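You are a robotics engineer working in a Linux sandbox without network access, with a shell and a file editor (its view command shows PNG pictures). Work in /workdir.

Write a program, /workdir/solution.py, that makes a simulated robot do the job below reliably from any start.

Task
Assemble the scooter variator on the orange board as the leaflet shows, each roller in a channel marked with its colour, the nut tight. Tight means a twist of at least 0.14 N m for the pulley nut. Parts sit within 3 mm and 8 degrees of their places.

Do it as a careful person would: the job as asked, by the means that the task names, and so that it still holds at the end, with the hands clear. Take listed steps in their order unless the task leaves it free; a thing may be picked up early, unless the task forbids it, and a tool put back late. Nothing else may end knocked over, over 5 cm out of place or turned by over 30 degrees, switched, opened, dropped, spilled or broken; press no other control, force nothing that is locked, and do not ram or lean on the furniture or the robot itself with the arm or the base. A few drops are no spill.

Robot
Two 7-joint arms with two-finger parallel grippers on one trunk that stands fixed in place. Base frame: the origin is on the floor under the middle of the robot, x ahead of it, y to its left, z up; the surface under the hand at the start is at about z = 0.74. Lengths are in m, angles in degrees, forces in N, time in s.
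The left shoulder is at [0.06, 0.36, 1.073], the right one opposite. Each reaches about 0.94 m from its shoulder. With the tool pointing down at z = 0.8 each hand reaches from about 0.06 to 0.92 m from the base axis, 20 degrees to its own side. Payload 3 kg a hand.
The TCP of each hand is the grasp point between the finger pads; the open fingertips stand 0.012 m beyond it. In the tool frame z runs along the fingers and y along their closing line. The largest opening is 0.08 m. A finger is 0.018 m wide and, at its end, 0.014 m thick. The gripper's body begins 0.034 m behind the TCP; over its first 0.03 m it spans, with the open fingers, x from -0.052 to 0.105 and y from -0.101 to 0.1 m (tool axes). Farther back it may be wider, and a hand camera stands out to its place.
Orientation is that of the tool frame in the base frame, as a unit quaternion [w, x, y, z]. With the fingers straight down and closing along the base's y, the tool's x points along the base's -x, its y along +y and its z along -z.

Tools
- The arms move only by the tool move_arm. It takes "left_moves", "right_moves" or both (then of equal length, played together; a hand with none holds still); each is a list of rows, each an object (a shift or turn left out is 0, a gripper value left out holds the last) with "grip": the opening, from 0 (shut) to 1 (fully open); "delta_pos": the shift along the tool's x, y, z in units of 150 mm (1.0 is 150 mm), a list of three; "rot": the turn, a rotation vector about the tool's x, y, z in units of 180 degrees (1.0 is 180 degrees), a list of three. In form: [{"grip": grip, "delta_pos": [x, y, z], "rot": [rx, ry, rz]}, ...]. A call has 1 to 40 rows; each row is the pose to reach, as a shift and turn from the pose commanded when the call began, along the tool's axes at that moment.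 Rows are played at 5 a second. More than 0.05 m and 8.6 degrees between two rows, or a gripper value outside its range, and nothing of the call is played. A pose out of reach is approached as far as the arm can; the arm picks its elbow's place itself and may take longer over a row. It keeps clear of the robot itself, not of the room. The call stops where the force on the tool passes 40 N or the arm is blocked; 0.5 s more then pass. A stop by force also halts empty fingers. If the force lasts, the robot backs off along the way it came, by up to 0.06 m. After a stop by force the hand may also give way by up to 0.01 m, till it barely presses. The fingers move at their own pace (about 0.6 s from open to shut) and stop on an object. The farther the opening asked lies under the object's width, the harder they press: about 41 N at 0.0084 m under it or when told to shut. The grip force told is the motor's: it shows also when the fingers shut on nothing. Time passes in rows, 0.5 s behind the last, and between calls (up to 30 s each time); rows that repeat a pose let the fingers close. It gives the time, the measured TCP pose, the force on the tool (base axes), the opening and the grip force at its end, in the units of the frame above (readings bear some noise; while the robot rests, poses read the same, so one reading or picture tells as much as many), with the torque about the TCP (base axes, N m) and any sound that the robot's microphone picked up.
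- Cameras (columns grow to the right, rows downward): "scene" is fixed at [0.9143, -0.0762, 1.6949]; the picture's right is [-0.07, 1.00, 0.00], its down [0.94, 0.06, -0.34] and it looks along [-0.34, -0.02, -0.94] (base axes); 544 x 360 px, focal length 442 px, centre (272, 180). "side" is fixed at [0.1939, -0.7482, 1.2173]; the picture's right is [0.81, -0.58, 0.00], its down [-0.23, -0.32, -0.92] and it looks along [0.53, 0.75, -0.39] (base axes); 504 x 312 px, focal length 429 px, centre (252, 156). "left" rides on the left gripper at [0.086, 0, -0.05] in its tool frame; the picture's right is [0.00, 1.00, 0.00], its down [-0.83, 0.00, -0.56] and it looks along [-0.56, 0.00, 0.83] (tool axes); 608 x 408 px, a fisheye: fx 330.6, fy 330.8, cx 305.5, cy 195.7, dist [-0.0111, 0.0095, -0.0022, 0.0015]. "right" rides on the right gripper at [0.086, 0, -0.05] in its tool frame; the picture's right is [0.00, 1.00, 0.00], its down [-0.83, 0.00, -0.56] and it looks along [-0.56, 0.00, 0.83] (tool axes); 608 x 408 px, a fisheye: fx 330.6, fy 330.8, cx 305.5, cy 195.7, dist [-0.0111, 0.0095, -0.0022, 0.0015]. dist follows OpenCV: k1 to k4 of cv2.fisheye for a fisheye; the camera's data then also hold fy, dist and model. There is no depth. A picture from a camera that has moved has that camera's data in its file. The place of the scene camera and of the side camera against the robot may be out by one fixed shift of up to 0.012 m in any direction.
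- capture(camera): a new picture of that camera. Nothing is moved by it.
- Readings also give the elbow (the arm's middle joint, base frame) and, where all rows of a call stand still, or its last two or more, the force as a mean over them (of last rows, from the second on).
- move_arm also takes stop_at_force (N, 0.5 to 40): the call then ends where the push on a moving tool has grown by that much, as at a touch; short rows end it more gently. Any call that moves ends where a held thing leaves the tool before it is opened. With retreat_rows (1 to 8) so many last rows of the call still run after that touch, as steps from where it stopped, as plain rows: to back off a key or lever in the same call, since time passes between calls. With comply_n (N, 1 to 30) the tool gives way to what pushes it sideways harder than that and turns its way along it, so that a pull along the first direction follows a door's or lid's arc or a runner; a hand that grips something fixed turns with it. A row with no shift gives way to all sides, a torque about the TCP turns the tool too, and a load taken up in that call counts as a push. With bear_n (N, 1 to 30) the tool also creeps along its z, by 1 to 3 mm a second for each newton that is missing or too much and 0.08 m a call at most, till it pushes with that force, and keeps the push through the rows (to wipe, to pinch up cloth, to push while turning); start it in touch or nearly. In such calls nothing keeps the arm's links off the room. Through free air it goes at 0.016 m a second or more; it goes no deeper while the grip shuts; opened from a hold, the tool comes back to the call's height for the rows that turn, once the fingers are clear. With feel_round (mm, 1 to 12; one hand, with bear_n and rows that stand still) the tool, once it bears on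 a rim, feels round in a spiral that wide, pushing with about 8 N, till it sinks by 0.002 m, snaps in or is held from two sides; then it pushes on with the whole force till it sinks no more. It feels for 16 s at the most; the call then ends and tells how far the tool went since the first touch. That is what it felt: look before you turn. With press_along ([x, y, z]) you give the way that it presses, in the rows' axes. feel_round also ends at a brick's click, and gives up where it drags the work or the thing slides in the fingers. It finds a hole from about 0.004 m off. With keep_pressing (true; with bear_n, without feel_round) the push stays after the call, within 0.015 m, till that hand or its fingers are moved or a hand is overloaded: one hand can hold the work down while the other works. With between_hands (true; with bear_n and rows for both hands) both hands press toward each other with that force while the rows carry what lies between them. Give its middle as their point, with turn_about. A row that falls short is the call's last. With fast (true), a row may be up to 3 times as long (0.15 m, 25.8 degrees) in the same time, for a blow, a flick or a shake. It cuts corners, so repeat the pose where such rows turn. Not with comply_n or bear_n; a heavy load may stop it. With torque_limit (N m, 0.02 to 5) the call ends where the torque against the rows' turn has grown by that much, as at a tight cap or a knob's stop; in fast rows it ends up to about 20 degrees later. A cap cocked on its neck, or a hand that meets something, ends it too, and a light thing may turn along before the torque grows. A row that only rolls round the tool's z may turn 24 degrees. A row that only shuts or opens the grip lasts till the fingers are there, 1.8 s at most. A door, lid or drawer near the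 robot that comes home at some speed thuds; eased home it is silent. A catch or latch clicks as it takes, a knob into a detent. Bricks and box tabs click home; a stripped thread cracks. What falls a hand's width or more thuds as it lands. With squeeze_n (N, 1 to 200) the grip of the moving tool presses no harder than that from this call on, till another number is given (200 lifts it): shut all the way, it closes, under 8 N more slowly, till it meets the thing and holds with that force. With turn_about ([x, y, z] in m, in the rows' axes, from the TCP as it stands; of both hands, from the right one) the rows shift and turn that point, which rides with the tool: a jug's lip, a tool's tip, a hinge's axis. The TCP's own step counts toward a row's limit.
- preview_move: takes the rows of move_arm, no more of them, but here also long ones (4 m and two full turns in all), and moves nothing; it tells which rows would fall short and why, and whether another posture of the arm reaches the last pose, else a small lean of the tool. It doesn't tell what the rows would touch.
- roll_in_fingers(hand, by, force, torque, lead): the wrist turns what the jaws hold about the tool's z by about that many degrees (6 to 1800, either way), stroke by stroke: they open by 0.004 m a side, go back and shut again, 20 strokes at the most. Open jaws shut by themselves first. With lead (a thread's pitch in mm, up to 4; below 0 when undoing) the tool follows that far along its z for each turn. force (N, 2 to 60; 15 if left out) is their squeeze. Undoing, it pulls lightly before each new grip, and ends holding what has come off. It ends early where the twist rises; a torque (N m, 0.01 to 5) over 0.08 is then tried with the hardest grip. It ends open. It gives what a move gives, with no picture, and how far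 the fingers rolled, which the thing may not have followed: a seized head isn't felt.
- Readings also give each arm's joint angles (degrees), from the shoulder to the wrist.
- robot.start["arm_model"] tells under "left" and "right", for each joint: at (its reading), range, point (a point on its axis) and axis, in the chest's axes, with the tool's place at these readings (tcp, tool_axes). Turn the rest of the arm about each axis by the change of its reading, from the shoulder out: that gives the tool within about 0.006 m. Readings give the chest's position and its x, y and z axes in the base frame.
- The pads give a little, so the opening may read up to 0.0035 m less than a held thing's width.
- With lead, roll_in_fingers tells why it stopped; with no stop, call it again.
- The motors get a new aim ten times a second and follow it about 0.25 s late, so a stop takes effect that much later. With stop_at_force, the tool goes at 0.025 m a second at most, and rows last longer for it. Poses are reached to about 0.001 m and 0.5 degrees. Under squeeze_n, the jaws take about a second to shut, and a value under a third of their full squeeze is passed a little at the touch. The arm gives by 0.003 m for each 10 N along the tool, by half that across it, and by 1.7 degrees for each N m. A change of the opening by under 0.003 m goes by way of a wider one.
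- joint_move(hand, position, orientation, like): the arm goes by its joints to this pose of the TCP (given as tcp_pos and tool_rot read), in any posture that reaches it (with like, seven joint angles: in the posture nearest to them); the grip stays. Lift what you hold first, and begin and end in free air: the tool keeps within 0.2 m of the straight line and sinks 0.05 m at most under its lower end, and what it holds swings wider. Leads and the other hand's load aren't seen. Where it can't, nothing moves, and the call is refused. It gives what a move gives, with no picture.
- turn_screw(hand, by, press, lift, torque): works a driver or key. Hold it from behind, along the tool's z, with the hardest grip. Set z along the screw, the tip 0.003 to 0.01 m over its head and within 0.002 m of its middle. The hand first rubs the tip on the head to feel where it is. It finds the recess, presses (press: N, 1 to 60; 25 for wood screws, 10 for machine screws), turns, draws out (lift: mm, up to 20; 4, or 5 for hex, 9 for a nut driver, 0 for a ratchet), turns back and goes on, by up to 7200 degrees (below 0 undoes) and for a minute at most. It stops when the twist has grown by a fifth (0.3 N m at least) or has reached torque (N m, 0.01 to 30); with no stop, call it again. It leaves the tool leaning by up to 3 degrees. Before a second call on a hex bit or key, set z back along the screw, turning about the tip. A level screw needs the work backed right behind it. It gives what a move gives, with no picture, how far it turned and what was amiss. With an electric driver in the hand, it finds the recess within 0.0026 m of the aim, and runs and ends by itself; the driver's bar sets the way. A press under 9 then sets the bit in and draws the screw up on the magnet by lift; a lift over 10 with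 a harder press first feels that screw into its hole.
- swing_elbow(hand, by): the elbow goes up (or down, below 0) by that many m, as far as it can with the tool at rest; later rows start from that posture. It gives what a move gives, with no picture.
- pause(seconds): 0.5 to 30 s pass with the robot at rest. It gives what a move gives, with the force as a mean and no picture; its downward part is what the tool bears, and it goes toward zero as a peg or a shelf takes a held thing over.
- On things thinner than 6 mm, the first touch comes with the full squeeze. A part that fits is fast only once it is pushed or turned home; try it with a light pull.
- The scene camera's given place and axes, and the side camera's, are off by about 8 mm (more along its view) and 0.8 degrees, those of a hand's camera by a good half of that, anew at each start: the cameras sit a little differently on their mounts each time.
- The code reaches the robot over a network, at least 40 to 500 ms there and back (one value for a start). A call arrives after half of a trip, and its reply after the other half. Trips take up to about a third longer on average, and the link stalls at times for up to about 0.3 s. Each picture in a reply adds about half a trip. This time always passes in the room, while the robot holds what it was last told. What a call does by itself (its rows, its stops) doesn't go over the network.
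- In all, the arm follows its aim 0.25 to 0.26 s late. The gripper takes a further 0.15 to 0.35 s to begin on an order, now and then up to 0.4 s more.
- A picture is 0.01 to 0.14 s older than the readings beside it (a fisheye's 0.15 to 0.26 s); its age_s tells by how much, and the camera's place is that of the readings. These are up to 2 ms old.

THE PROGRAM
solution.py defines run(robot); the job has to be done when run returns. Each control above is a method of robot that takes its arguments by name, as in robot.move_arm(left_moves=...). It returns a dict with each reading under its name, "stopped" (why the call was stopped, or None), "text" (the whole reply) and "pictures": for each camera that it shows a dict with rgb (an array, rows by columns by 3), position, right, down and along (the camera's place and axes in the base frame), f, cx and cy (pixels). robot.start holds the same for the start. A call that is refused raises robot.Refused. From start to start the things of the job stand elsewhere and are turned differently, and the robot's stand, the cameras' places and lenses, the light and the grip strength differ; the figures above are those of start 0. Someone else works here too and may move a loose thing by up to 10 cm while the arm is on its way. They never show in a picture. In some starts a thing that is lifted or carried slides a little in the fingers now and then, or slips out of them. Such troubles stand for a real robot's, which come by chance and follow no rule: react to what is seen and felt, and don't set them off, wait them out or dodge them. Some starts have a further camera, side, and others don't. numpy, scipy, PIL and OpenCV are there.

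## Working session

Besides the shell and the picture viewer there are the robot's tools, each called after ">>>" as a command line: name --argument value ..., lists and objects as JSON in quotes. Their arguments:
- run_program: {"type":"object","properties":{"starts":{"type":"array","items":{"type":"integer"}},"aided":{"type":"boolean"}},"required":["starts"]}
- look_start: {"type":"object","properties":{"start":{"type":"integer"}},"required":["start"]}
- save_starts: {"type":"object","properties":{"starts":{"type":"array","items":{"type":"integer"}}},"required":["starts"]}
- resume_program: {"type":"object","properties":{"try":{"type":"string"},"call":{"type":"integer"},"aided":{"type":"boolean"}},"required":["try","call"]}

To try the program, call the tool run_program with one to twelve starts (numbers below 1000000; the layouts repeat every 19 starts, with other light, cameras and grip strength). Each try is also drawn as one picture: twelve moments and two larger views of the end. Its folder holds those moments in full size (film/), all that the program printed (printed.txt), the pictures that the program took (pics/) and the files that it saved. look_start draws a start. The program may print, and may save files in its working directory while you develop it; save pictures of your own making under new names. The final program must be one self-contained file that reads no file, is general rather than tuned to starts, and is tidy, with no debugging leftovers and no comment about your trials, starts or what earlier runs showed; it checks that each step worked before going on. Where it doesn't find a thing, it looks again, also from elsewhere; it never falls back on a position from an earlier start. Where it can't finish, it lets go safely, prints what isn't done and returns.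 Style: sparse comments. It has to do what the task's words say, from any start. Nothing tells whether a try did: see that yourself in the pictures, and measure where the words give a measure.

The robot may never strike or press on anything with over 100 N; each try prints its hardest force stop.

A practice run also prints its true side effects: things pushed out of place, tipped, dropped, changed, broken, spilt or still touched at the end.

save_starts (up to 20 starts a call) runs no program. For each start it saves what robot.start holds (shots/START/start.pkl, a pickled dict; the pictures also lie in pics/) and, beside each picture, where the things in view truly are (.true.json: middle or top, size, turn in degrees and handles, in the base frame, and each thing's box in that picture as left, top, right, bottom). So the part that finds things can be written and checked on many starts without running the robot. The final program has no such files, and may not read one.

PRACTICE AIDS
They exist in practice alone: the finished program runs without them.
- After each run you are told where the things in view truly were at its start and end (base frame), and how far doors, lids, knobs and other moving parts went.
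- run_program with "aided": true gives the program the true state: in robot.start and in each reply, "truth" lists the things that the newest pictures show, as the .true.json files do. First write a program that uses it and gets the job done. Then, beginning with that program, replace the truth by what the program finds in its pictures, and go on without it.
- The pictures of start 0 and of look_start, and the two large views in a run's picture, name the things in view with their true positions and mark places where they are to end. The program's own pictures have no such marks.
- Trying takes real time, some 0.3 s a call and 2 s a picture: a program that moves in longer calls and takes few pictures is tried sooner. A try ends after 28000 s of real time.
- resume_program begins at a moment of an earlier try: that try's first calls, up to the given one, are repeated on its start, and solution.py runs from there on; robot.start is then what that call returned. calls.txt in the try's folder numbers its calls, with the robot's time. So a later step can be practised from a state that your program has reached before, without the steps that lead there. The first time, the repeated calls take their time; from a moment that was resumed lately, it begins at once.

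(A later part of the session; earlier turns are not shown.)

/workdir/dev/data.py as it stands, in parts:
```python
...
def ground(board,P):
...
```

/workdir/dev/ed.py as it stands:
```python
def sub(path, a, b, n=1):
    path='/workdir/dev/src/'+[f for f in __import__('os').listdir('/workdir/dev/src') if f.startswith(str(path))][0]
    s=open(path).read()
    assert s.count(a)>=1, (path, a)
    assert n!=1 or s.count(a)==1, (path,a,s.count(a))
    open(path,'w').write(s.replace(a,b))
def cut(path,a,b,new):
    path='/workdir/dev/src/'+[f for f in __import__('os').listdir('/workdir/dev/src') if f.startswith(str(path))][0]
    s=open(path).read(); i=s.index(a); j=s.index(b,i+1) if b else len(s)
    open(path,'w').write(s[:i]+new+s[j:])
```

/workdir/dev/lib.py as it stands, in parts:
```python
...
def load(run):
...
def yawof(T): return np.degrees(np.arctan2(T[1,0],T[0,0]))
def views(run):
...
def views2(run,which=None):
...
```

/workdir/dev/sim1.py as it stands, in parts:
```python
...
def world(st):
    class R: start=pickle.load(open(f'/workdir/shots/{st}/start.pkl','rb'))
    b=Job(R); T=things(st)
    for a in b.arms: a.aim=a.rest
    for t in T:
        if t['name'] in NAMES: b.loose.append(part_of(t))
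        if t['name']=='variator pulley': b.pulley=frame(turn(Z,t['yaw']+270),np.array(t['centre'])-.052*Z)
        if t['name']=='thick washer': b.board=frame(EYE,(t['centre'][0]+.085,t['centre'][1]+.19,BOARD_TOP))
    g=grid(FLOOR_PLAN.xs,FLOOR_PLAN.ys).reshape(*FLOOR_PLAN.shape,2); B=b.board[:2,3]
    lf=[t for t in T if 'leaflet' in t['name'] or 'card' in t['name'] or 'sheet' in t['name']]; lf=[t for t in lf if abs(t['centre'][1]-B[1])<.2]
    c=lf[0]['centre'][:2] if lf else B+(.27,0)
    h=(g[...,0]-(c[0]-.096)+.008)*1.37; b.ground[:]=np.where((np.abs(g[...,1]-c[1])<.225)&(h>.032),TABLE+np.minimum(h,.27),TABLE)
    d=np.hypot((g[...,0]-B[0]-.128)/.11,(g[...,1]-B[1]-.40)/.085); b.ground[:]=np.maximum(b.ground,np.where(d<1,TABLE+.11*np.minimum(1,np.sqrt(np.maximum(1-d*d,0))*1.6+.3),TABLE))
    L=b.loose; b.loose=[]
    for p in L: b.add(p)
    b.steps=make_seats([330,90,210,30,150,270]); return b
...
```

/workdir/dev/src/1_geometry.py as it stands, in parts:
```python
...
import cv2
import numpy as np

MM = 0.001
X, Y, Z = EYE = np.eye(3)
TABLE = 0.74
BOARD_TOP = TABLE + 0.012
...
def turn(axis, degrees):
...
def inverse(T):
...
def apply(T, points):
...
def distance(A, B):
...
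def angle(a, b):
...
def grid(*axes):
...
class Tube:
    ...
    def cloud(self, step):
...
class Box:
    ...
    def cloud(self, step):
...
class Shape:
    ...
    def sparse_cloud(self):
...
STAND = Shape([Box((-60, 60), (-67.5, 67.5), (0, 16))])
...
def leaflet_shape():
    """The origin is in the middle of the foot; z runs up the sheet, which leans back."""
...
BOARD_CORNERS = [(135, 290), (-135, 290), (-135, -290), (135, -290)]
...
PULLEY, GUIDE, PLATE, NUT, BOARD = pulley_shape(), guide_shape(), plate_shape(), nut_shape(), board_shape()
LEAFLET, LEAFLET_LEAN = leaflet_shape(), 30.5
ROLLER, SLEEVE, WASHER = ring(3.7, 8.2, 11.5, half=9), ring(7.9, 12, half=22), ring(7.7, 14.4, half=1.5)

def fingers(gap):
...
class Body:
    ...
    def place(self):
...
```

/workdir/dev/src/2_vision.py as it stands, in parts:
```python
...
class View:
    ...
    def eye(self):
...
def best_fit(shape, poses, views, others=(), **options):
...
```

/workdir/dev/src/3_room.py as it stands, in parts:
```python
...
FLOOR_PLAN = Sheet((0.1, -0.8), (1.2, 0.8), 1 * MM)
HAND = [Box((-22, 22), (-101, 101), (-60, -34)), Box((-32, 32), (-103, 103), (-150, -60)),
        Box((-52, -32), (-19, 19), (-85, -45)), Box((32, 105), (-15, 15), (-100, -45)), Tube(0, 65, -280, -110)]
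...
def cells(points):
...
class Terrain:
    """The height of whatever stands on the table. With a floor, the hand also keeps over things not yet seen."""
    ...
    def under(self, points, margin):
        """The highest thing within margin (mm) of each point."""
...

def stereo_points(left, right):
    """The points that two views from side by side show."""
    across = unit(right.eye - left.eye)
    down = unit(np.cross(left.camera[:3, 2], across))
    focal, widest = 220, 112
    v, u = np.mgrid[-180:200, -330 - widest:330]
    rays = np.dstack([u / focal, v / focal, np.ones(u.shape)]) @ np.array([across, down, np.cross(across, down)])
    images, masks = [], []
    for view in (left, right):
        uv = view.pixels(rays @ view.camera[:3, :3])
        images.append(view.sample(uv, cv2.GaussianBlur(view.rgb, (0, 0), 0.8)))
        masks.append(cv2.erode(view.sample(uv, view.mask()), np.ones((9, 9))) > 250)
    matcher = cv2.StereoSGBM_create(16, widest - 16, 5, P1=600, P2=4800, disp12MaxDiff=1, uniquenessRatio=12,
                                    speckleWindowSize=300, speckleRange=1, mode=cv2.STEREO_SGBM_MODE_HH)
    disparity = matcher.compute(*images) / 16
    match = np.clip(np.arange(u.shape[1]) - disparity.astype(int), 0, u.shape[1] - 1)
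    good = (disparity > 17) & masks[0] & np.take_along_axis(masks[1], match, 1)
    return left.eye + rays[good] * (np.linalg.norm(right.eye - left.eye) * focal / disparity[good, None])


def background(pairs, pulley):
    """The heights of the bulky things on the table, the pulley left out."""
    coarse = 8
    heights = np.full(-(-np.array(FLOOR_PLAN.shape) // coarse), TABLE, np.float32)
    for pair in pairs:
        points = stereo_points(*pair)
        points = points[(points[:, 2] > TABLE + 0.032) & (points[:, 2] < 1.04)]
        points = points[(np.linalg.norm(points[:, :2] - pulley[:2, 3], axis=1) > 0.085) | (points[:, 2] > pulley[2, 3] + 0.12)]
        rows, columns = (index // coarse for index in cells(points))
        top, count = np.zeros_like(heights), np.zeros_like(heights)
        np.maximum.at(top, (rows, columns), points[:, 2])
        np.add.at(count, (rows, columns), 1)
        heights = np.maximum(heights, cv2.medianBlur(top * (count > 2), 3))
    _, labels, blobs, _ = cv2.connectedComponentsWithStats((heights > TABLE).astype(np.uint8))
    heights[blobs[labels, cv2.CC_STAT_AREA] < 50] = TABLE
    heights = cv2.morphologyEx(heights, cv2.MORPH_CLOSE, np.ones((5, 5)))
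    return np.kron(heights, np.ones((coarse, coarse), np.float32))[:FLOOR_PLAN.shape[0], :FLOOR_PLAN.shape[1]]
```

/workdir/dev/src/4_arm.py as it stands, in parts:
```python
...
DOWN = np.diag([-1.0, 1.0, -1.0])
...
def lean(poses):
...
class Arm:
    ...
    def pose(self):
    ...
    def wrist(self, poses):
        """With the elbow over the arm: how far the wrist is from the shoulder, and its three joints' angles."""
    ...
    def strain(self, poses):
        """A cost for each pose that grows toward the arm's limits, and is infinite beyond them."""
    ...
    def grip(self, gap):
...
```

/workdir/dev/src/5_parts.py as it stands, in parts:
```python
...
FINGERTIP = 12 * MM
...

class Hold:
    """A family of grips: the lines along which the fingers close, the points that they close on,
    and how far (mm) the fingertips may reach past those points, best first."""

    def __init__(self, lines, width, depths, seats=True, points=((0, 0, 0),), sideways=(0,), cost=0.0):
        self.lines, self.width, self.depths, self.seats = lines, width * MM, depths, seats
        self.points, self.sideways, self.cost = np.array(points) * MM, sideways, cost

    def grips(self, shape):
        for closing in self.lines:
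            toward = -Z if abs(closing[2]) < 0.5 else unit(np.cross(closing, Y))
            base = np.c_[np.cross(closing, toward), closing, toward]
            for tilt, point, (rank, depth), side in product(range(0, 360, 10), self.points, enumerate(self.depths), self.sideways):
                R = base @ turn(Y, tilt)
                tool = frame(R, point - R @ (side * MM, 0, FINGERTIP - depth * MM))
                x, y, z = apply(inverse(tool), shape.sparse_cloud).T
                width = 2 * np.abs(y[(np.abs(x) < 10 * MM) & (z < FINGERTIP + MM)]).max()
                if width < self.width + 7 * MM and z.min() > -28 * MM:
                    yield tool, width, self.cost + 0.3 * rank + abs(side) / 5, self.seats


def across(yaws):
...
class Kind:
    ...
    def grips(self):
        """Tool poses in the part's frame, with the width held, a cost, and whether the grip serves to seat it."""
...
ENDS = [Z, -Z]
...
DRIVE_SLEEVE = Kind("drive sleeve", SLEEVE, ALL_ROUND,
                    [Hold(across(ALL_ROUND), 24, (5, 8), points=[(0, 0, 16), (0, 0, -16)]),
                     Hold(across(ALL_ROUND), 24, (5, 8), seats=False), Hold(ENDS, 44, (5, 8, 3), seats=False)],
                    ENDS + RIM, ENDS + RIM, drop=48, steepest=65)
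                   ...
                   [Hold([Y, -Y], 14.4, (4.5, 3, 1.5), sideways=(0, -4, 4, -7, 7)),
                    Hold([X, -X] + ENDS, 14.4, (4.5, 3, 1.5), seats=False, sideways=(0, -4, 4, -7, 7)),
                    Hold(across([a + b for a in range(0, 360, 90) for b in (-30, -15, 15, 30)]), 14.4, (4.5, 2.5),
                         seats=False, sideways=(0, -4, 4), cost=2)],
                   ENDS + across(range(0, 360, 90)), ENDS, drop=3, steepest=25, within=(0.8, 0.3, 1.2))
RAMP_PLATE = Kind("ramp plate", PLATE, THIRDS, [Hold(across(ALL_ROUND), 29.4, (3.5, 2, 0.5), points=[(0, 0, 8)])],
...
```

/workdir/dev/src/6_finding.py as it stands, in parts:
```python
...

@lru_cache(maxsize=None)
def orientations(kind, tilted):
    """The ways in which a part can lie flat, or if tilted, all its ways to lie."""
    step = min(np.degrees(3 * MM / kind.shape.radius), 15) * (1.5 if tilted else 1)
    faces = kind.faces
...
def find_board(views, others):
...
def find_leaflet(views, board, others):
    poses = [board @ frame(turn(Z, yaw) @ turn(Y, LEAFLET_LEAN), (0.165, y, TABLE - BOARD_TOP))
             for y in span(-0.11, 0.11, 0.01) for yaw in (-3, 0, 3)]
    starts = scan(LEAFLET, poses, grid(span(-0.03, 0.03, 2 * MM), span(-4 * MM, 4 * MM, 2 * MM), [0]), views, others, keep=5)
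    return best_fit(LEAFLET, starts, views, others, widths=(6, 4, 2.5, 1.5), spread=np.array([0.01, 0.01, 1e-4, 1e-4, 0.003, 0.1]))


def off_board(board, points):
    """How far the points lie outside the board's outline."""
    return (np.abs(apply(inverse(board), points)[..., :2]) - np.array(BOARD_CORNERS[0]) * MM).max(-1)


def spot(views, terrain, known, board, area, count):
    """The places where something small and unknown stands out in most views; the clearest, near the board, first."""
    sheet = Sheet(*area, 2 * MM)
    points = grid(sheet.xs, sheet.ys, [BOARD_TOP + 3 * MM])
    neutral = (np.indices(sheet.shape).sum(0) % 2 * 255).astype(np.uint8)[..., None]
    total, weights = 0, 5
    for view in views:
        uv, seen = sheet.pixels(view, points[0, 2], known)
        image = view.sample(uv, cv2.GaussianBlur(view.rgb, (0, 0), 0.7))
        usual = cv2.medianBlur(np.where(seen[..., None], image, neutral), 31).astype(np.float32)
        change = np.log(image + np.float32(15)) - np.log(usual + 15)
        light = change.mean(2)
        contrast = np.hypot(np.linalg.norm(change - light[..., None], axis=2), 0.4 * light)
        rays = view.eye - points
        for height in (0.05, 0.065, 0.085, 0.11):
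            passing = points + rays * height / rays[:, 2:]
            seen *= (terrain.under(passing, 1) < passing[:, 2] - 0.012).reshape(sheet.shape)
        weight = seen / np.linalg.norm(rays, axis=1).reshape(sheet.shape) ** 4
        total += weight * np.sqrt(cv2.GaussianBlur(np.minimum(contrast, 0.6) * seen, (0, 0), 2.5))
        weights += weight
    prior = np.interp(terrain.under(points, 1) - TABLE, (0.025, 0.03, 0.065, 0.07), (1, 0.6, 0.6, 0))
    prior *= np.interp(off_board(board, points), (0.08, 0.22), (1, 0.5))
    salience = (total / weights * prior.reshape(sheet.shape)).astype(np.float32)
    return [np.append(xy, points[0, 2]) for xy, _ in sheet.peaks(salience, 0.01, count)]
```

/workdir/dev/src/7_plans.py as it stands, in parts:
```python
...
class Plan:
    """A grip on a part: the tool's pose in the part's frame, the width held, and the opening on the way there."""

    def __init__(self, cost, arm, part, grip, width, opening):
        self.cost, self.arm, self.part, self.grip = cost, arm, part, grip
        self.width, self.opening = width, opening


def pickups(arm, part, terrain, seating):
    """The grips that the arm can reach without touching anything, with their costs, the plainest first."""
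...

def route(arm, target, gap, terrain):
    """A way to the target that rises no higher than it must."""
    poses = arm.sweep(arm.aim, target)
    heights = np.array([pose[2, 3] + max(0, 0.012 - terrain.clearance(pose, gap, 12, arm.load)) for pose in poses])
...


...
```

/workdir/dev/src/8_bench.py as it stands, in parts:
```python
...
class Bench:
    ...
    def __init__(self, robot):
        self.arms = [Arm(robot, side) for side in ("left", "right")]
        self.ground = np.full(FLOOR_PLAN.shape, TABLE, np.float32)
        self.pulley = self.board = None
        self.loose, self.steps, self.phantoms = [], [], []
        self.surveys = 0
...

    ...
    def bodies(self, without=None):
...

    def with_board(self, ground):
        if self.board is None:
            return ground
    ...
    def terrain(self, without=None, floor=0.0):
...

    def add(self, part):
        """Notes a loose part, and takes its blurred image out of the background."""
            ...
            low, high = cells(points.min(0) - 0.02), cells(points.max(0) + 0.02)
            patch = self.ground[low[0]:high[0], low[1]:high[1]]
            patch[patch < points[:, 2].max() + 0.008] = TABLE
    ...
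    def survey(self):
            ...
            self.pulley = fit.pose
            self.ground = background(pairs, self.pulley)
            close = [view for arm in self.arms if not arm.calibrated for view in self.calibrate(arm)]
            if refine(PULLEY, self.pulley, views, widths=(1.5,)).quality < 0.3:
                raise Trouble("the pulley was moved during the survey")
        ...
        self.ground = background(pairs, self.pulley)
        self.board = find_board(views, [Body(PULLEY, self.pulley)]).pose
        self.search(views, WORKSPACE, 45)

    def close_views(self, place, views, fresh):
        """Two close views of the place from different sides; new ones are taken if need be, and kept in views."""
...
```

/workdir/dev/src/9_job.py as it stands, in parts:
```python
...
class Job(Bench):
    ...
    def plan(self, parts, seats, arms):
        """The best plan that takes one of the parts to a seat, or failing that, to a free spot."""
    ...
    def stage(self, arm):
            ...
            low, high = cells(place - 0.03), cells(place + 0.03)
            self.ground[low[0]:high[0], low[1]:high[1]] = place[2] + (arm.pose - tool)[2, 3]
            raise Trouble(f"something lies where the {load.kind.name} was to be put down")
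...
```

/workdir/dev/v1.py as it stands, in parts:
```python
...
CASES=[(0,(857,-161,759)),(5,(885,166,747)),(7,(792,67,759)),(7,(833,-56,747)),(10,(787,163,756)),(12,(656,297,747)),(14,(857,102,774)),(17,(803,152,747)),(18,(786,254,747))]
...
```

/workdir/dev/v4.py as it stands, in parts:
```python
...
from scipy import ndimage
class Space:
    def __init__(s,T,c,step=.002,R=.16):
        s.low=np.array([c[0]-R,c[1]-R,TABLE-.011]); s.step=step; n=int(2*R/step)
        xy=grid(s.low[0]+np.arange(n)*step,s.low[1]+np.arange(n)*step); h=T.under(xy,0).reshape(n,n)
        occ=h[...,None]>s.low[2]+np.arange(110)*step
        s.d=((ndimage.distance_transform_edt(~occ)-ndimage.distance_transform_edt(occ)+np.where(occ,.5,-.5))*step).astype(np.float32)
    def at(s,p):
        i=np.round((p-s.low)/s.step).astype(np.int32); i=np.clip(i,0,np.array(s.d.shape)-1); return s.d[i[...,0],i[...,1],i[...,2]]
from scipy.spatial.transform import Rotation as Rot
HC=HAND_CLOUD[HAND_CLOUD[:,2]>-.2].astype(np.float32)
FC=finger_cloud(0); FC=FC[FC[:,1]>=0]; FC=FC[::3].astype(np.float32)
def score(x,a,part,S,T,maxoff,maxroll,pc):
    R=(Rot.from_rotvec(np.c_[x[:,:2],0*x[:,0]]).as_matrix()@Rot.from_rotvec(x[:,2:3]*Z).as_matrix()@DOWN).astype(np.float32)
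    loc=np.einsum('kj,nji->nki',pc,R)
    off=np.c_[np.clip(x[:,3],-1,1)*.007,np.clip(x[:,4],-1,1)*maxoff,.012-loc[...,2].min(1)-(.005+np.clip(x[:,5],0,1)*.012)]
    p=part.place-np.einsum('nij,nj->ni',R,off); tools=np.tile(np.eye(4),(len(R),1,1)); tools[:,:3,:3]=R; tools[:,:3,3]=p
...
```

View /workdir/pics/a.png

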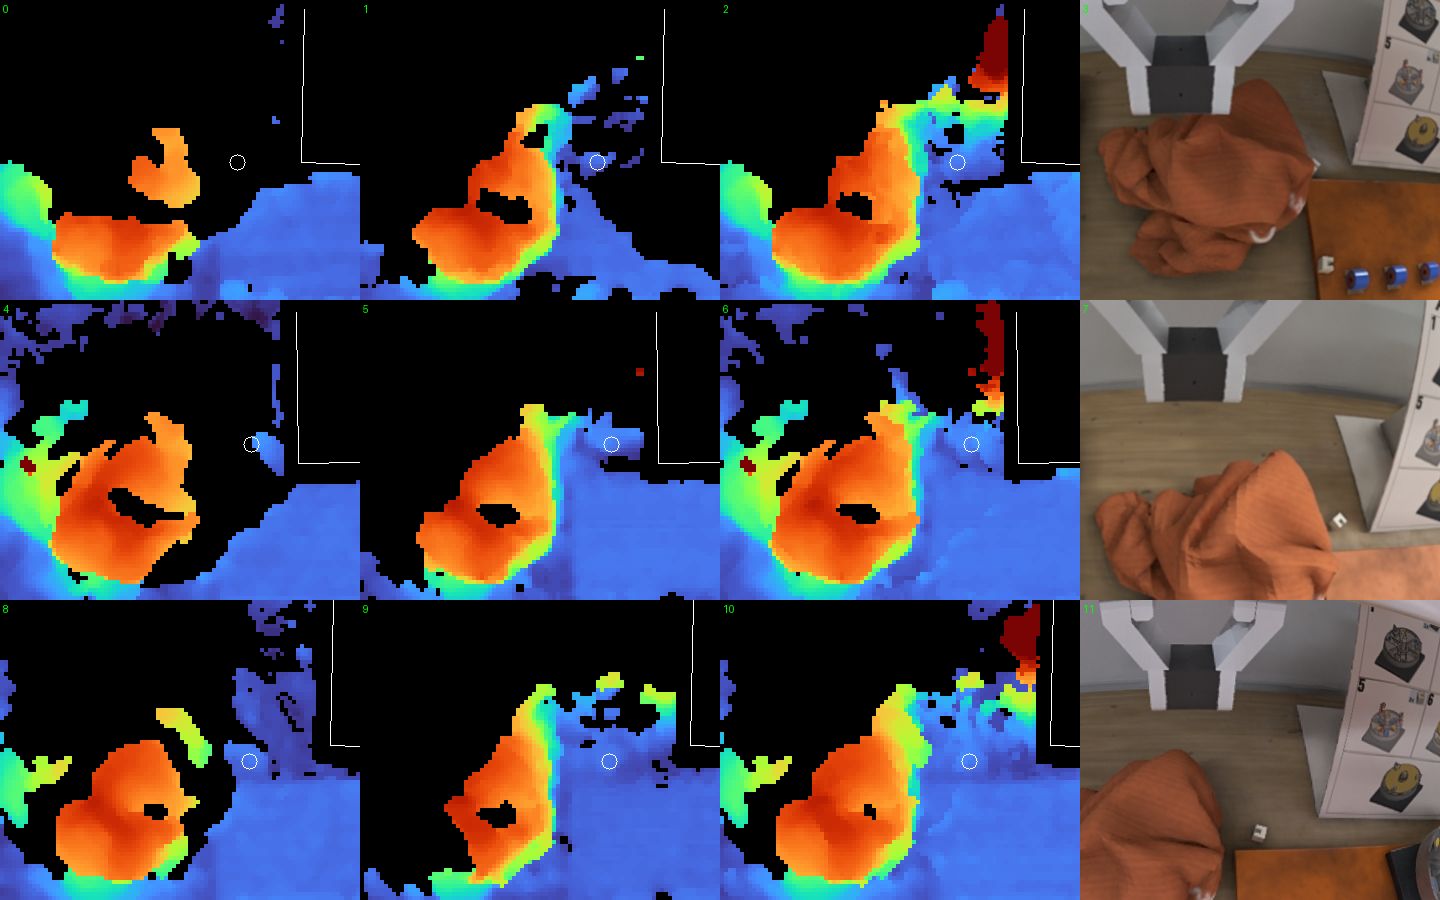

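```bash
cd /workdir/dev; python3 - <<'E'
from ed import *
sub(1,'''import numpy as np
''','''import numpy as np
from scipy import ndimage
from scipy.spatial.transform import Rotation
''')
cut(3,'def background(',None,'''def background(pairs, pulley, leaflet=None):
    """The heights of the bulky things on the table, the pulley left out."""
    coarse = 4
    shape = -(-np.array(FLOOR_PLAN.shape) // coarse)
    heights = np.zeros(shape, np.float32)
    for pair in pairs:
        points = stereo_points(*pair)
        keep = (np.abs(points[:, 2] - TABLE - 0.14) < 0.16) & (np.linalg.norm(points - pair[0].eye, axis=1) < 0.55)
        keep &= (np.linalg.norm(points[:, :2] - pulley[:2, 3], axis=1) > 0.085) | (points[:, 2] > pulley[2, 3] + 0.12)
        if leaflet is not None:
            behind, aside, _ = apply(inverse(leaflet), points).T
            keep &= (behind < -0.03) | (np.abs(aside) > 0.255)
        index, z = np.ravel_multi_index([i // coarse for i in cells(points[keep])], shape), points[keep, 2]
        count, total, squares = (np.bincount(index, w, shape.prod()).reshape(shape) for w in (None, z, z * z))
        top = (total + np.sqrt(np.abs(squares * count - total ** 2))) / np.maximum(count, 1)
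        heights = np.maximum(heights, cv2.medianBlur((top * (count > 2)).astype(np.float32), 3))
    for operation, size in ((cv2.MORPH_CLOSE, 3), (cv2.MORPH_OPEN, 7), (cv2.MORPH_CLOSE, 7)):
        heights = cv2.morphologyEx(heights, operation, cv2.getStructuringElement(cv2.MORPH_ELLIPSE, (size, size)))
    heights[heights < TABLE + 0.032] = TABLE
    return np.kron(heights, np.ones((coarse, coarse), np.float32))[:FLOOR_PLAN.shape[0], :FLOOR_PLAN.shape[1]]


def fixtures(board, leaflet):
    """The heights of the table, the board and the leaflet."""
    points = grid(FLOOR_PLAN.xs, FLOOR_PLAN.ys, [TABLE])
    heights = np.where(off_board(board, points) < 0, BOARD_TOP, TABLE)
    if leaflet is not None:
        behind, aside, _ = apply(inverse(leaflet), points).T
        slope = np.minimum(behind / -leaflet[2, 0], 0.27) * (np.abs(aside) < 0.211) * (behind < 0.18)
        heights = np.maximum(heights, TABLE + slope)
    return heights.reshape(FLOOR_PLAN.shape).astype(np.float32)
''')
cut(6,'def off_board(','def spot(','')
sub(3,'def fixtures(','''def off_board(board, points):
    """How far the points lie outside the board's outline."""
    return (np.abs(apply(inverse(board), points)[..., :2]) - np.array(BOARD_CORNERS[0]) * MM).max(-1)


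def fixtures(''')
sub(3,'''def stereo_points(''','''class Space:
    """The distance from the terrain of any point near a place; it is negative inside."""

    def __init__(self, terrain, place):
        self.step, self.low = 2.5 * MM, np.array([*place[:2] - 0.17, TABLE - 0.011])
        xs, ys, zs = (low + np.arange(n) * self.step for low, n in zip(self.low, (137, 137, 90)))
        solid = terrain.under(grid(xs, ys), 0).reshape(len(xs), len(ys), 1) > zs
        self.field = (ndimage.distance_transform_edt(~solid) - ndimage.distance_transform_edt(solid) + solid - 0.5) * self.step

    def room(self, points):
        index = np.moveaxis((points - self.low) / self.step, -1, 0)
        return ndimage.map_coordinates(self.field, index, order=1, mode="nearest").min(-1)


def stereo_points(''')
sub(1,'''LEAFLET, LEAFLET_LEAN = leaflet_shape(), 30.5
''','''LEAFLET = leaflet_shape()
''')
sub(6,'turn(Y, LEAFLET_LEAN)','turn(Y, 30.3)')
sub(6,'''    return best_fit(LEAFLET, starts, views, others, widths=(6, 4, 2.5, 1.5), spread=np.array([0.01, 0.01, 1e-4, 1e-4, 0.003, 0.1]))
''','''    spread = np.array([0.01, 0.01, 1e-4, 1e-4, 0.003, 0.1])
    fit = best_fit(LEAFLET, starts, views, others, widths=(6, 4, 2.5, 1.5), spread=spread)
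    return fit.pose if fit.quality > 0.4 else None
''')
# bench
sub(8,'''        self.ground = np.full(FLOOR_PLAN.shape, TABLE, np.float32)
''','''        self.ground = self.clutter = np.full(FLOOR_PLAN.shape, TABLE, np.float32)
''')
cut(8,'    def with_board(','    def add(','''    def terrain(self, without=None, floor=0.0, give=0):
        """The terrain, with the clutter (cloth, mostly) taken as so many mm smaller than it looks."""
        clutter = cv2.erode(self.clutter, np.ones((2 * give + 1,) * 2))
        return Terrain(np.maximum(self.ground, clutter), self.bodies(without), floor)

    def support(self):
        """What a loose part may lie on."""
        return Terrain(self.ground, [Body(STAND, self.pulley), Body(BOARD, self.board)] + self.loose)

''')
sub(8,'patch = self.ground[','patch = self.clutter[')
sub(8,'''            self.ground = background(pairs, self.pulley)
            close''','''            self.clutter = background(pairs, self.pulley)
            close''')
sub(8,'''        self.ground = background(pairs, self.pulley)
        self.board = find_board(views, [Body(PULLEY, self.pulley)]).pose
''','''        self.board = find_board(views, [Body(PULLEY, self.pulley)]).pose
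        leaflet = find_leaflet(views, self.board, [Body(PULLEY, self.pulley)])
        self.ground, self.clutter = fixtures(self.board, leaflet), background(pairs, self.pulley, leaflet)
''')
sub(9,'self.ground[low[0]:high[0]','self.clutter[low[0]:high[0]')
# holds
cut(5,'class Hold:','    def grips(self, shape):','''class Hold:
    """A family of grips: the lines along which the fingers close, the points that they close on,
    and how far (mm) the fingertips may reach past those points, best first. In a tight corner
    the fingers may close at a slant to those lines, and so turn the part square."""

    def __init__(self, lines, width, depths, seats=True, points=((0, 0, 0),), sideways=(0,), slant=8):
        self.lines, self.width, self.depths, self.seats = np.array(lines), width * MM, depths, seats
        self.points, self.sideways, self.slant = np.array(points) * MM, sideways, slant

''')
sub(5,'self.cost + 0.3 * rank','0.3 * rank')
cut(5,'''                    Hold([X, -X] + ENDS, 14.4''','''                   ENDS + across(range(0, 360, 90)), ENDS, drop=3''','''                    Hold([X, -X] + ENDS, 14.4, (4.5, 3, 1.5), seats=False, sideways=(0, -4, 4, -7, 7)),
                    Hold([*EYE, *-EYE], 14.4, (4.5, -1), seats=False, sideways=(-6, 6), slant=40)],
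''')
sub(7,'''    """A grip on a part: the tool's pose in the part's frame, the width held, and the opening on the way there."""

    def __init__(self, cost, arm, part, grip, width, opening):
        self.cost, self.arm, self.part, self.grip = cost, arm, part, grip
        self.width, self.opening = width, opening
''','''    """A grip on a part: the tool's pose in the part's frame, the width held, and the opening on the way there.
    A grip in a tight corner also has the line of the part along which the fingers end up, and the hand's room."""

    def __init__(self, cost, arm, part, grip, width, opening, closing=None, room=None):
        self.cost, self.arm, self.part, self.grip = cost, arm, part, grip
        self.width, self.opening, self.room = width, opening, room
        self.closing = grip[:3, 1] if closing is None else closing
''')
sub(7,'''def route(''','''def corner_plan(arm, part, terrain):
    """For a part in a tight corner: breeds grips of any yaw and lean toward the one that leaves the hand most room."""
    space, dice, plans = Space(terrain, part.place), np.random.default_rng(0), []
    outline = apply(part.pose, part.shape.sparse_cloud[::2])
    fingertips = finger_cloud(0)[finger_cloud(0)[:, 2] > -12 * MM][::2]

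    def judge(hold, point, genes):
        R = (Rotation.from_rotvec(genes[:, :3] * (1, 1, 0)) * Rotation.from_rotvec(genes[:, :3] * Z)).as_matrix() @ DOWN
        side, depth = (np.interp(g, (-1, 1), (min(mm), max(mm))) * MM for g, mm in zip(genes.T[3:], (hold.sideways, hold.depths)))
        tools = np.tile(np.eye(4), (len(R), 1, 1))
        tools[:, :3, :3], tools[:, :3, 3] = R, point - R[..., 0] * side[:, None] - R[..., 2] * (FINGERTIP - depth[:, None])
        lines = hold.lines[(R[..., 1] @ part.pose[:3, :3] @ hold.lines.T).argmax(1)]
        slant, roll = angle(R[..., 1], lines @ part.pose[:3, :3].T), np.abs(R[:, 2, 1])
        widths = 2 * np.abs((outline - point) @ R[..., 1].T).max(0)
        flaws = np.maximum(slant - hold.slant, 0) / 500 + np.maximum(roll - 0.38, 0) / 5 + 0.03 * np.isinf(arm.strain(tools))
        for gap in (widths + 7 * MM, widths * 0 + hold.width):
            tips = (fingertips + np.sign(fingertips * Y) * gap[:, None, None] / 2) @ R.transpose(0, 2, 1) + tools[:, None, :3, 3]
            flaws += np.maximum((terrain.under(tips, 1) - tips[..., 2]).max(1) + MM, 0)
        rooms = np.full(len(R), -0.05)
        hopeful = np.argsort(flaws)[:900]
        rooms[hopeful] = space.room(NEAR_HAND @ R[hopeful].transpose(0, 2, 1) + tools[hopeful, None, :3, 3])
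        costs = (3 * flaws - np.minimum(rooms, 9 * MM) - depth / 4 + np.abs(side) / 6) / MM + (slant / 20) ** 2 + (roll / 0.25) ** 2
        return costs, flaws, rooms, tools, widths, lines

    for hold in [hold for hold in part.kind.holds if not hold.seats] or part.kind.holds:
        genes = dice.uniform(-1, 1, (8000, 5)) * (0.75, 0.75, np.pi, 1, 1)
        for generation in range(10):
            costs, flaws, rooms, tools, widths, lines = judge(hold, apply(part.pose, hold.points[0]), genes)
            order = np.argsort(costs)
            parents = genes[order[:60 - 5 * generation]]
            children = parents[dice.integers(len(parents), size=350)]
            genes = np.vstack([parents, children + dice.normal(0, 0.75 ** generation, children.shape) * (0.1, 0.1, 0.15, 0.6, 0.6)])
        k = order[0]
        if flaws[k] < 0.3 * MM:
            plans.append(Plan(costs[k], arm, part, inverse(part.pose) @ tools[k], hold.width, widths[k] + 7 * MM, lines[k], rooms[k]))
    return min(plans, key=lambda plan: plan.cost, default=None)


def route(''')
sub(3,'''

@lru_cache(maxsize=None)
def finger_cloud''','''NEAR_HAND = np.vstack([solid.cloud(0.011) for solid in HAND[:4] + fingers(0.025).solids[2::3]] + [HAND[4].cloud(0.03)])


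@lru_cache(maxsize=None)
def finger_cloud''')
E
cat > v8.py <<'E'
from sim1 import *
from v1 import CASES
import os
def real(st):
    f=f'/workdir/dev/real{st}.pkl'
    if not os.path.exists(f):
        V=views2(f'019_start{st}',range(14))[:14]; D=pickle.load(open(f'/workdir/runs/019_start{st}/views.pkl','rb'))[-1]
        L=pickle.load(open(f'leaf{st}.pkl','rb')); pairs=[V[2:4][::-1],V[4:6][::-1],V[9:11],V[11:13]]
        loose=pickle.load(open(f'/workdir/runs/019_start{st}/views.pkl','rb')); loose=max((d['loose'] for d in loose),key=len)
        pickle.dump((D['board'],L,background(pairs,D['pulley'],L),D['pulley'],loose),open(f,'wb'))
    b=world(st); b.board,L,b.clutter,b.pulley,loose=pickle.load(open(f,'rb')); b.ground=fixtures(b.board,L)
    for n,p in loose:
        for q in b.loose:
            if distance(p,q.pose)<.006 and q.kind.name==n: q.pose=p
    return b
if __name__=='__main__':
  print(len(NEAR_HAND))
  for st,p in CASES+[(10,(753,102,759))]:
    b=real(st); b.loose=[q for q in b.loose if 'roller' not in q.kind.name and (q.kind is not DRIVE_SLEEVE or p[2] in(756,774))]
    part=min(b.loose,key=lambda q:np.linalg.norm(q.place*1000-p)); a=min(b.arms,key=lambda a:np.linalg.norm(a.shoulder-part.place))
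    print(st,p,'plain',b.plan([part],[],b.arms) is not None)
    for give in (0,8,16,24):
        t0=time.time(); pl=corner_plan(a,part,b.terrain(without=part,give=give))
        if not pl: print('   none'); continue
        t=part.pose@pl.grip; print(f'   give {give} room {pl.room*1000:.1f} cost {pl.cost:.1f} off {inverse(pl.grip)[:3,3]*1000} slant {angle(pl.closing,pl.grip[:3,1]):.0f} lean {lean(t):.0f} z {t[:3,2]} roll {t[2,1]:.2f} cam {yawof(t):.0f} str {a.wrist(t)[0]:.3f} {time.time()-t0:.0f}s',flush=True)
        if pl.room>.004: break
E
sed -i 's/^    L=b.loose; b.loose=\[\]/    b.clutter=b.ground; b.ground=fixtures(b.board,None); L=b.loose; b.loose=[]/' sim1.py; time python3 v8.py
```

```text
1883
0 (857, -161, 759) plain False
   give 0 room 6.4 cost -3.1 off [-6. -0. 13.] slant 17 lean 17 z [ 0.18  0.23 -0.96] roll -0.29 cam -44 str 0.701 12s
5 (885, 166, 747) plain False
   give 0 room -20.4 cost 22.3 off [-6.  0. 13.] slant 13 lean 52 z [ 0.62  0.49 -0.61] roll -0.12 cam 25 str 0.708 10s
   give 8 room -14.7 cost 16.2 off [-6.   0.  11.3] slant 13 lean 52 z [ 0.62  0.48 -0.61] roll -0.11 cam 24 str 0.708 9s
   give 16 room -7.1 cost 9.3 off [ 6.  0. 13.] slant 15 lean 21 z [ 0.35 -0.09 -0.93] roll 0.12 cam 145 str 0.707 10s
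   give 24 room 0.8 cost 1.3 off [ 6. -0. 13.] slant 16 lean 21 z [ 0.35 -0.09 -0.93] roll 0.12 cam 146 str 0.707 8s
7 (792, 67, 759) plain False
   give 0 room -0.2 cost -0.1 off [-1.87 -0.    8.76] slant 9 lean 1 z [-0.01 -0.01 -1.  ] roll -0.01 cam -169 str 0.707 10s
   give 8 room 0.1 cost 0.1 off [ 0.06 -0.   12.43] slant 6 lean 4 z [ 0.06  0.03 -1.  ] roll -0.02 cam 8 str 0.697 12s
   give 16 room 0.1 cost 0.1 off [ 0.06 -0.   12.43] slant 6 lean 4 z [ 0.06  0.03 -1.  ] roll -0.02 cam 8 str 0.697 9s
   give 24 room 0.1 cost 0.1 off [ 0.06 -0.   12.43] slant 6 lean 4 z [ 0.06  0.03 -1.  ] roll -0.02 cam 8 str 0.697 10s
7 (833, -56, 747) plain False
   give 0 room 9.5 cost -9.9 off [-0.   -0.    8.15] slant 6 lean 15 z [ 0.25  0.   -0.97] roll 0.01 cam 179 str 0.708 11s
10 (787, 163, 756) plain False
   give 0 room 9.0 cost -11.0 off [-0.  0.  4.] slant 1 lean 28 z [ 0.47  0.02 -0.88] roll 0.02 cam 6 str 0.605 12s
12 (656, 297, 747) plain False
   give 0 room 9.1 cost -9.0 off [-6.  -0.   7.5] slant 7 lean 9 z [ 0.05  0.14 -0.99] roll 0.01 cam 72 str 0.520 12s
14 (857, 102, 774) plain False
   none
   none
   give 16 room 27.5 cost -11.0 off [-0.  0.  4.] slant 0 lean 20 z [ 0.3  -0.16 -0.94] roll 0.00 cam 152 str 0.696 13s
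17 (803, 152, 747) plain False
   give 0 room 0.9 cost 3.5 off [-5.97  0.    8.87] slant 40 lean 9 z [ 0.1  -0.13 -0.99] roll -0.11 cam -94 str 0.668 12s
   give 8 room 8.5 cost -4.4 off [-6.  -0.   8.6] slant 40 lean 8 z [ 0.04 -0.13 -0.99] roll -0.05 cam -94 str 0.680 10s
18 (786, 254, 747) plain False
   give 0 room 4.8 cost -1.9 off [ 3.57 -0.   13.  ] slant 17 lean 17 z [-0.19  0.21 -0.96] roll 0.23 cam -101 str 0.705 10s
10 (753, 102, 759) plain True
   give 0 room 9.0 cost -8.7 off [-0.01  0.   13.  ] slant 2 lean 12 z [-0.2   0.09 -0.98] roll 0.01 cam 158 str 0.705 10s
real	4m0.160s
user	3m40.341s
sys	0m33.271s
```

```bash
cd /workdir/dev; python3 - <<'E'
from ed import *
cut(7,'def corner_plan(','def route(','''def slanted_grips(arm, part, hold, genes, terrain, space):
    """Genes give the lean, the yaw, the side and the depth of grips. Returns their costs, how far they are from
    being possible, the hand's room, the tool's poses, the openings, and the lines that the fingers end up on."""
    R = (Rotation.from_rotvec(genes[:, :3] * (1, 1, 0)) * Rotation.from_rotvec(genes[:, :3] * Z)).as_matrix() @ DOWN
    side, depth = (np.interp(g, (-1, 1), (min(mm), max(mm))) for g, mm in zip(genes.T[3:], (hold.sideways, hold.depths)))
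    point = apply(part.pose, hold.points[0])
    tools = np.tile(np.eye(4), (len(R), 1, 1))
    tools[:, :3, :3] = R
    tools[:, :3, 3] = point - R[..., 0] * side[:, None] * MM - R[..., 2] * (FINGERTIP - depth[:, None] * MM)
    closing = R[..., 1] @ part.pose[:3, :3]
    lines = hold.lines[(closing @ hold.lines.T).argmax(1)]
    slant, roll = angle(closing, lines), np.abs(R[:, 2, 1])
    openings = 2 * np.abs((part.shape.sparse_cloud[::2] - hold.points[0]) @ closing.T).max(0) + 7 * MM
    flaws = np.maximum(slant - hold.slant, 0) / 500 + np.maximum(roll - 0.38, 0) / 5 + 0.03 * np.isinf(arm.strain(tools))

    def carried(cloud, which):
        return cloud @ R[which].transpose(0, 2, 1) + tools[which, None, :3, 3]

    hopeful = np.argsort(flaws)[:2500]
    for gaps in (openings[hopeful, None, None], hold.width):
        tips = carried(PADS + np.sign(PADS * Y) * gaps / 2, hopeful)
        flaws[hopeful] += np.maximum((terrain.under(tips, 1) - tips[..., 2]).max(1) + MM, 0)
    rooms = np.full(len(R), -0.1)
    rooms[hopeful] = space.room(carried(NEAR_HAND, hopeful))
    costs = 5 * flaws / MM - np.interp(rooms / MM, (-100, 4, 9), (-200, 8, 13)) - depth / 4 + np.abs(side) / 6
    return costs + (slant / 20) ** 2 + (roll / 0.25) ** 2, flaws, rooms, tools, openings, lines


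def corner_plan(arm, part, terrain):
    """For a part in a tight corner: breeds grips of any yaw and lean toward the one that leaves the hand most room."""
    space, dice, plans = Space(terrain, part.place), np.random.default_rng(len(arm.failures)), []
    for hold in [hold for hold in part.kind.holds if not hold.seats][-2:] or part.kind.holds:
        genes = dice.uniform(-1, 1, (15000, 5)) * (0.75, 0.75, np.pi, 1, 1)
        costs, brood = slanted_grips(arm, part, hold, genes, terrain, space)[0], 1
        for generation, kept in enumerate((120, 100, 70, 50, 30, 20, 12, 8, 5, 3)):
            best = costs.reshape(-1, brood).argmin(1) + np.arange(0, len(costs), brood)
            brood = 600 // kept
            changes = dice.normal(0, 0.78 ** generation, (kept, brood, 5)) * (0.1, 0.1, 0.15, 0.7, 0.7)
            changes[:, 0] = 0
            genes = (genes[best[np.argsort(costs[best])[:kept]], None] + changes).reshape(-1, 5)
            costs, *facts = slanted_grips(arm, part, hold, genes, terrain, space)
        flaw, room, tool, opening, closing = (fact[costs.argmin()] for fact in facts)
        if flaw < 0.3 * MM:
            plans.append(Plan(costs.min(), arm, part, inverse(part.pose) @ tool, hold.width, opening, closing, room))
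    return min(plans, key=lambda plan: plan.cost, default=None)


''')
cut(3,'NEAR_HAND =','\n\n@lru_cache','''NEAR_HAND = np.vstack([solid.cloud(0.012) for solid in HAND[:4] + fingers(0.025).solids[2::3]] + [HAND[4].cloud(0.03)])
PADS = np.vstack([Box((-9, 9), (s * 0.01, s * 14), (-7, 12)).cloud(5 * MM) for s in (1, -1)])
''')
sub(3,'''        index = np.moveaxis((points - self.low) / self.step, -1, 0)
        return ndimage.map_coordinates(self.field, index, order=1, mode="nearest").min(-1)''','''        return np.array([ndimage.map_coordinates(self.field, ((cloud - self.low) / self.step).T, order=1, mode="nearest").min()
                         for cloud in clouds])''')
sub(3,'    def room(self, points):\n        return np.array','    def room(self, clouds):\n        return np.array')
sub(7,'''    rooms[hopeful] = space.room(carried(NEAR_HAND, hopeful))''','''    rooms[hopeful] = space.room(apply(tool, NEAR_HAND) for tool in tools[hopeful])''')
sub(7,'''
    def carried(cloud, which):
        return cloud @ R[which].transpose(0, 2, 1) + tools[which, None, :3, 3]

''','')
sub(7,'''        tips = carried(PADS + np.sign(PADS * Y) * gaps / 2, hopeful)
''','''        tips = (PADS + np.sign(PADS * Y) * gaps / 2) @ R[hopeful].transpose(0, 2, 1) + tools[hopeful, None, :3, 3]
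''')
sub(7,'[hold for hold in part.kind.holds if not hold.seats][-2:] or part.kind.holds','part.kind.holds[-2:]')
cut(5,'''                    Hold([X, -X] + ENDS, 14.4''','''                   ENDS + across(range(0, 360, 90)), ENDS, drop=3''','''                    Hold([*EYE, *-EYE], 14.4, (4.5, 3, 1.5, -1), seats=False, sideways=(0, -3, 3, -6, 6), slant=42)],
''')
sub(7,'part.kind.holds[-2:]','[hold for hold in part.kind.holds if not hold.seats] or part.kind.holds')
E
sed -i 's/    part=min(b.loose,key=lambda q:np.linalg.norm(q.place\*1000-p)); a=min/    L=b.loose; b.loose=[]; [b.add(q) for q in L]\n&/' v8.py; time python3 v8.py
```

```text
1713
0 (857, -161, 759) plain False
   give 0 room 5.9 cost -7.1 off [-6. -0. 13.] slant 14 lean 15 z [ 0.15  0.2  -0.97] roll -0.25 cam -46 str 0.706 8s
5 (885, 166, 747) plain False
   give 0 room -19.7 cost 41.0 off [-6. -0. 13.] slant 11 lean 53 z [ 0.62  0.5  -0.6 ] roll -0.09 cam 28 str 0.708 9s
   give 8 room -12.3 cost 26.2 off [-5.91 -0.   12.98] slant 11 lean 53 z [ 0.62  0.49 -0.61] roll -0.09 cam 28 str 0.708 11s
   give 16 room -4.7 cost 11.8 off [ 6. -0. 13.] slant 13 lean 21 z [ 0.34 -0.1  -0.93] roll 0.13 cam 142 str 0.708 10s
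   give 24 room 1.3 cost -0.6 off [ 6. -0. 13.] slant 12 lean 21 z [ 0.34 -0.1  -0.93] roll 0.12 cam 142 str 0.708 11s
7 (792, 67, 759) plain False
   give 0 room 3.1 cost -1.0 off [-2.68  0.   13.  ] slant 41 lean 17 z [-0.05 -0.29 -0.96] roll -0.14 cam -129 str 0.697 10s
   give 8 room 3.1 cost -1.0 off [-2.68  0.   13.  ] slant 41 lean 17 z [-0.05 -0.29 -0.96] roll -0.14 cam -129 str 0.697 11s
   give 16 room 3.1 cost -1.0 off [-2.68  0.   13.  ] slant 41 lean 17 z [-0.05 -0.29 -0.96] roll -0.14 cam -129 str 0.697 9s
   give 24 room 3.1 cost -1.0 off [-2.68  0.   13.  ] slant 41 lean 17 z [-0.05 -0.29 -0.96] roll -0.14 cam -129 str 0.697 10s
7 (833, -56, 747) plain False
   give 0 room 9.6 cost -13.8 off [-0.06  0.    8.18] slant 7 lean 16 z [ 0.27  0.   -0.96] roll 0.00 cam 180 str 0.705 10s
10 (787, 163, 756) plain False
   give 0 room 9.0 cost -15.0 off [-0. -0.  4.] slant 2 lean 28 z [ 0.47  0.01 -0.88] roll 0.02 cam 4 str 0.604 17s
12 (656, 297, 747) plain False
   give 0 room 9.0 cost -13.1 off [-5.05  0.    7.5 ] slant 9 lean 8 z [ 0.04  0.13 -0.99] roll 0.01 cam 74 str 0.521 11s
14 (857, 102, 774) plain True
   give 0 room 24.4 cost -15.0 off [-0.  0.  4.] slant 0 lean 23 z [ 0.35 -0.19 -0.92] roll -0.00 cam 152 str 0.689 20s
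17 (803, 152, 747) plain False
   give 0 room 2.7 cost -0.3 off [-6.   -0.   10.56] slant 42 lean 6 z [ 0.05 -0.1  -0.99] roll -0.06 cam -96 str 0.679 10s
   give 8 room 8.4 cost -7.5 off [-6.    0.   11.01] slant 40 lean 8 z [ 0.06 -0.13 -0.99] roll -0.07 cam -94 str 0.675 9s
18 (786, 254, 747) plain False
   give 0 room 4.0 cost -5.2 off [-5.57  0.   13.  ] slant 16 lean 14 z [-0.23  0.09 -0.97] roll 0.25 cam -105 str 0.708 11s
10 (753, 102, 759) plain True
   give 0 room 9.0 cost -13.0 off [-0.02  0.   11.67] slant 4 lean 13 z [-0.22  0.05 -0.97] roll -0.03 cam 160 str 0.708 9s
real	3m33.445s
user	3m5.032s
sys	0m5.666s
```

```bash
cd /workdir; for s in 0 13; do echo == $s; awk '/board q/{f=1} f{print} /SEARCHED/{exit}' runs/019_start$s/log.txt | grep -i -E "plate" | cut -c1-150 | head -8;  awk '/board q/{f=1} f{print} /SEARCHED/{exit}' runs/019_start$s/log.txt | head -4|cut -c1-150; done; echo == 14;  grep -i -E "sleeve" runs/019_start14/log.txt | cut -c1-150 | head -12; awk '/missed the yellow/{f=1} f{print; n++} n>16{exit}' runs/019_start14/log.txt | cut -c1-150;  grep -B12 "missed the yellow" runs/019_start14/log.txt | cut -c1-170
```

```text
== 0
  recognise [ 474. -130.] v7,20  -> slide guide q=0.41 <ramp plate [ 5.  -2.5 -0.9] tilt 0>
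  recognise [ 590. -200.] v13,22  -> drive sleeve q=0.34 <ramp plate [-101.9   42.6  -14.6] tilt 0>
  recognise [ 474. -130.] v32,43  -> None q=0.00 <ramp plate [-2. -1. -9.] tilt 0>
SEARCHED #215 t=436 cpu=111 missing {'ramp plate': 1}
  board q=0.73 [ 730.2 -105.4  751.4] r[ 0.   0.  -0.1]
  recognise [750. -86.] v  -> None q=0.00 <orange job board [-20. -19.  -2.] tilt 0>
  recognise [806. 126.] v14,24  -> None q=0.00 <blue roller [-76.  14.   8.] tilt 90>
  recognise [654. 128.] v6,17  -> None q=0.00 <yellow roller [ 6. 12.  8.] tilt 90>
== 13
  recognise [576.   6.] v20,19  -> nut q=0.47 <ramp plate [-98.2  -7.2 -14.5] tilt 0>
  recognise [576. -38.] v20,25  -> nut q=0.68 <ramp plate [-98.1  23.9 -13. ] tilt 0>
  recognise [540. -38.] v19,24  -> nut q=0.33 <ramp plate [-48.3  29.5  -3.4] tilt 0>
  recognise [538.  34.] v16,25  -> nut q=0.34 <ramp plate [-44.  -28.9  -0.7] tilt 0>
  recognise [478.   2.] v0,7  -> drive sleeve q=0.35 <ramp plate [-7.9 -2.6 -7.1] tilt 0>
  recognise [540.  66.] v25,6  -> drive sleeve q=0.40 <ramp plate [-42.8 -40.7  -5.8] tilt 0>
  recognise [540.  96.] v6,25  -> drive sleeve q=0.31 <ramp plate [-42.7 -69.3  -6.3] tilt 0>
  recognise [576.1 -22.9] v29,30  -> None q=0.00 <ramp plate [-98.1  23.9 -13. ] tilt 0>
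  board q=0.66 [679.9  -4.9 751.4] r[0. 0. 0.]
  recognise [748.  24.] v  -> None q=0.00 <variator pulley [ 9. -2. 49.] tilt 0>
  recognise [794. 346.] v3,2  -> None q=0.00 <blue roller [-114. -106.    8.] tilt 90>
  recognise [754. -98.] v21,17  -> None q=0.00 <orange job board [-74.  93.  -2.] tilt 0>
== 14
  recognise [592. -64.] v18,21  -> drive sleeve q=0.44 <thick washer [ 71.  -54.8   6.5] tilt 0>
  recognise [ 592. -100.] v18,21  -> drive sleeve q=0.45 <thick washer [ 70.9 -31.3   5.3] tilt 0>
  recognise [ 592. -142.] v13,19  -> drive sleeve q=0.47 <thick washer [69.7  7.1  3.9] tilt 0>
  recognise [910. 260.] v21,3  -> drive sleeve q=0.36 <drive sleeve [ -61.6 -141.5   22.9] tilt 0>
  recognise [ 676. -244.] v13,11  -> drive sleeve q=0.43 <thick washer [-28.2 123.1  10.1] tilt 0>
  recognise [866. 138.] v21,16  -> drive sleeve q=0.45 <drive sleeve [-19.3 -36.9  18.2] tilt 0>
  recognise [866. 138.] v40,41  -> nut q=0.34 <drive sleeve [ -3.1 -28.9  13.4] tilt 0>
  recognise [866. 138.] v54,55  -> slide guide q=0.31 <drive sleeve [-14.  -34.7  20.4] tilt 0>
  recognise [866. 138.] v54,55 True -> None q=0.00 <drive sleeve [ -9. -36.  19.] tilt 0>
  recognise [ 702. -444.] v44,43  -> drive sleeve q=0.31 <thick washer [-35.4 302.4   9.3] tilt 0>
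  recognise [910. 260.] v54,40  -> drive sleeve q=0.38 <drive sleeve [ -62.  -139.2   22. ] tilt 0>
  recognise [910. 260.] v66,67  -> nut q=0.54 <drive sleeve [ -66.8 -158.6   24.9] tilt 0>
TROUBLE #286 t=616 cpu=129 the fingers missed the yellow roller [660.2 174.2 763.9]
LOOK_AROUND #287 t=617 cpu=129 [660.2 174.2 763.9]
  noview
  noview
  noview
FIND_PULLEY_AGAIN #287 t=617 cpu=131
  refit_pulley v78 q=0.62 n=565 d=[0.2 0.4 0.1] r[ 0.3 -0.1  0.2]
CHOOSE #290 t=622 cpu=131 yellow roller left at [660.2 174.2 763.9] cost 2.0 width 23.0 open 32.0 lean 12 twist 152
  refit v79,80 q=0.09 n=171 d=[0.4 0.2 1. ] r[-2.  -0.2 -0. ]
  refit v80 q=0.08 n=76 d=[-0. -0.  0.] r[-0. -0.  0.]
TROUBLE #296 t=634 cpu=133 the yellow roller isn't where it was [660.2 174.2 763.9]
LOOK_AROUND #297 t=637 cpu=133 [660.2 174.2 763.9]
FIND_PULLEY_AGAIN #306 t=652 cpu=133
  refit_pulley v84 q=0.64 n=549 d=[-0.3  0.6  0.2] r[ 0.1  0.1 -0.2]
  recognise [659.9 174.4] v81,82  -> None q=0.00 <yellow roller [-0.9 36.6  9.5] tilt 90>
  recognise [659.7 232.4] v83,82  -> None q=0.00 <yellow roller [ -0.7 -21.4   9.5] tilt 90>
  recognise [659.5 290.4] v83,82  -> nut q=0.36 <slide guide [  5.7  61.3 -16.2] tilt 0>
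  check_load v74 q=0.68 n=24 d=[-0.   0.2 -0. ] r[-0. -0. -0.]
  refit_pulley v74 q=0.60 n=360 d=[0.1 0.2 0. ] r[ 0.1 -0.2  0.2]
  align 1 err [ 0.3  0.  -0.7]
  let_go at local [-27.2 -16.8  70.9] gap 16.9
  refit_pulley v75 q=0.62 n=521 d=[ 0.1 -0.5 -0. ] r[-0.2 -0.1  0. ]
  is_seated roller v75 q=0.85 n=29 local=[-26.6 -16.1  61.5] d=0.7 <yellow roller [ 0.5  0.4 -0.5] tilt 90>
CHOOSE #273 t=595 cpu=129 yellow roller left at [661.1 174.  763.4] cost 0.1 width 23.0 open 37.0 lean 2 twist -30
  refit v76,77 q=0.60 n=161 d=[0.9 0.4 0.1] r[-0.1  1.4  0. ]
  refit v77 q=0.64 n=88 d=[ 0. -0.  0.] r[ 0. -0.  0.]
  hover yellow roller left at [660.2 174.2 763.9] cost 0.2 width 23.0 open 37.0 lean 2 twist -28 <yellow roller [-0.2 -0.2 -0.9] tilt 90>
  align 2 err [-0.7  0.  -0. ]
  align 1 err [-0.1 -0.4 -0.1]
TROUBLE #286 t=616 cpu=129 the fingers missed the yellow roller [660.2 174.2 763.9]
```

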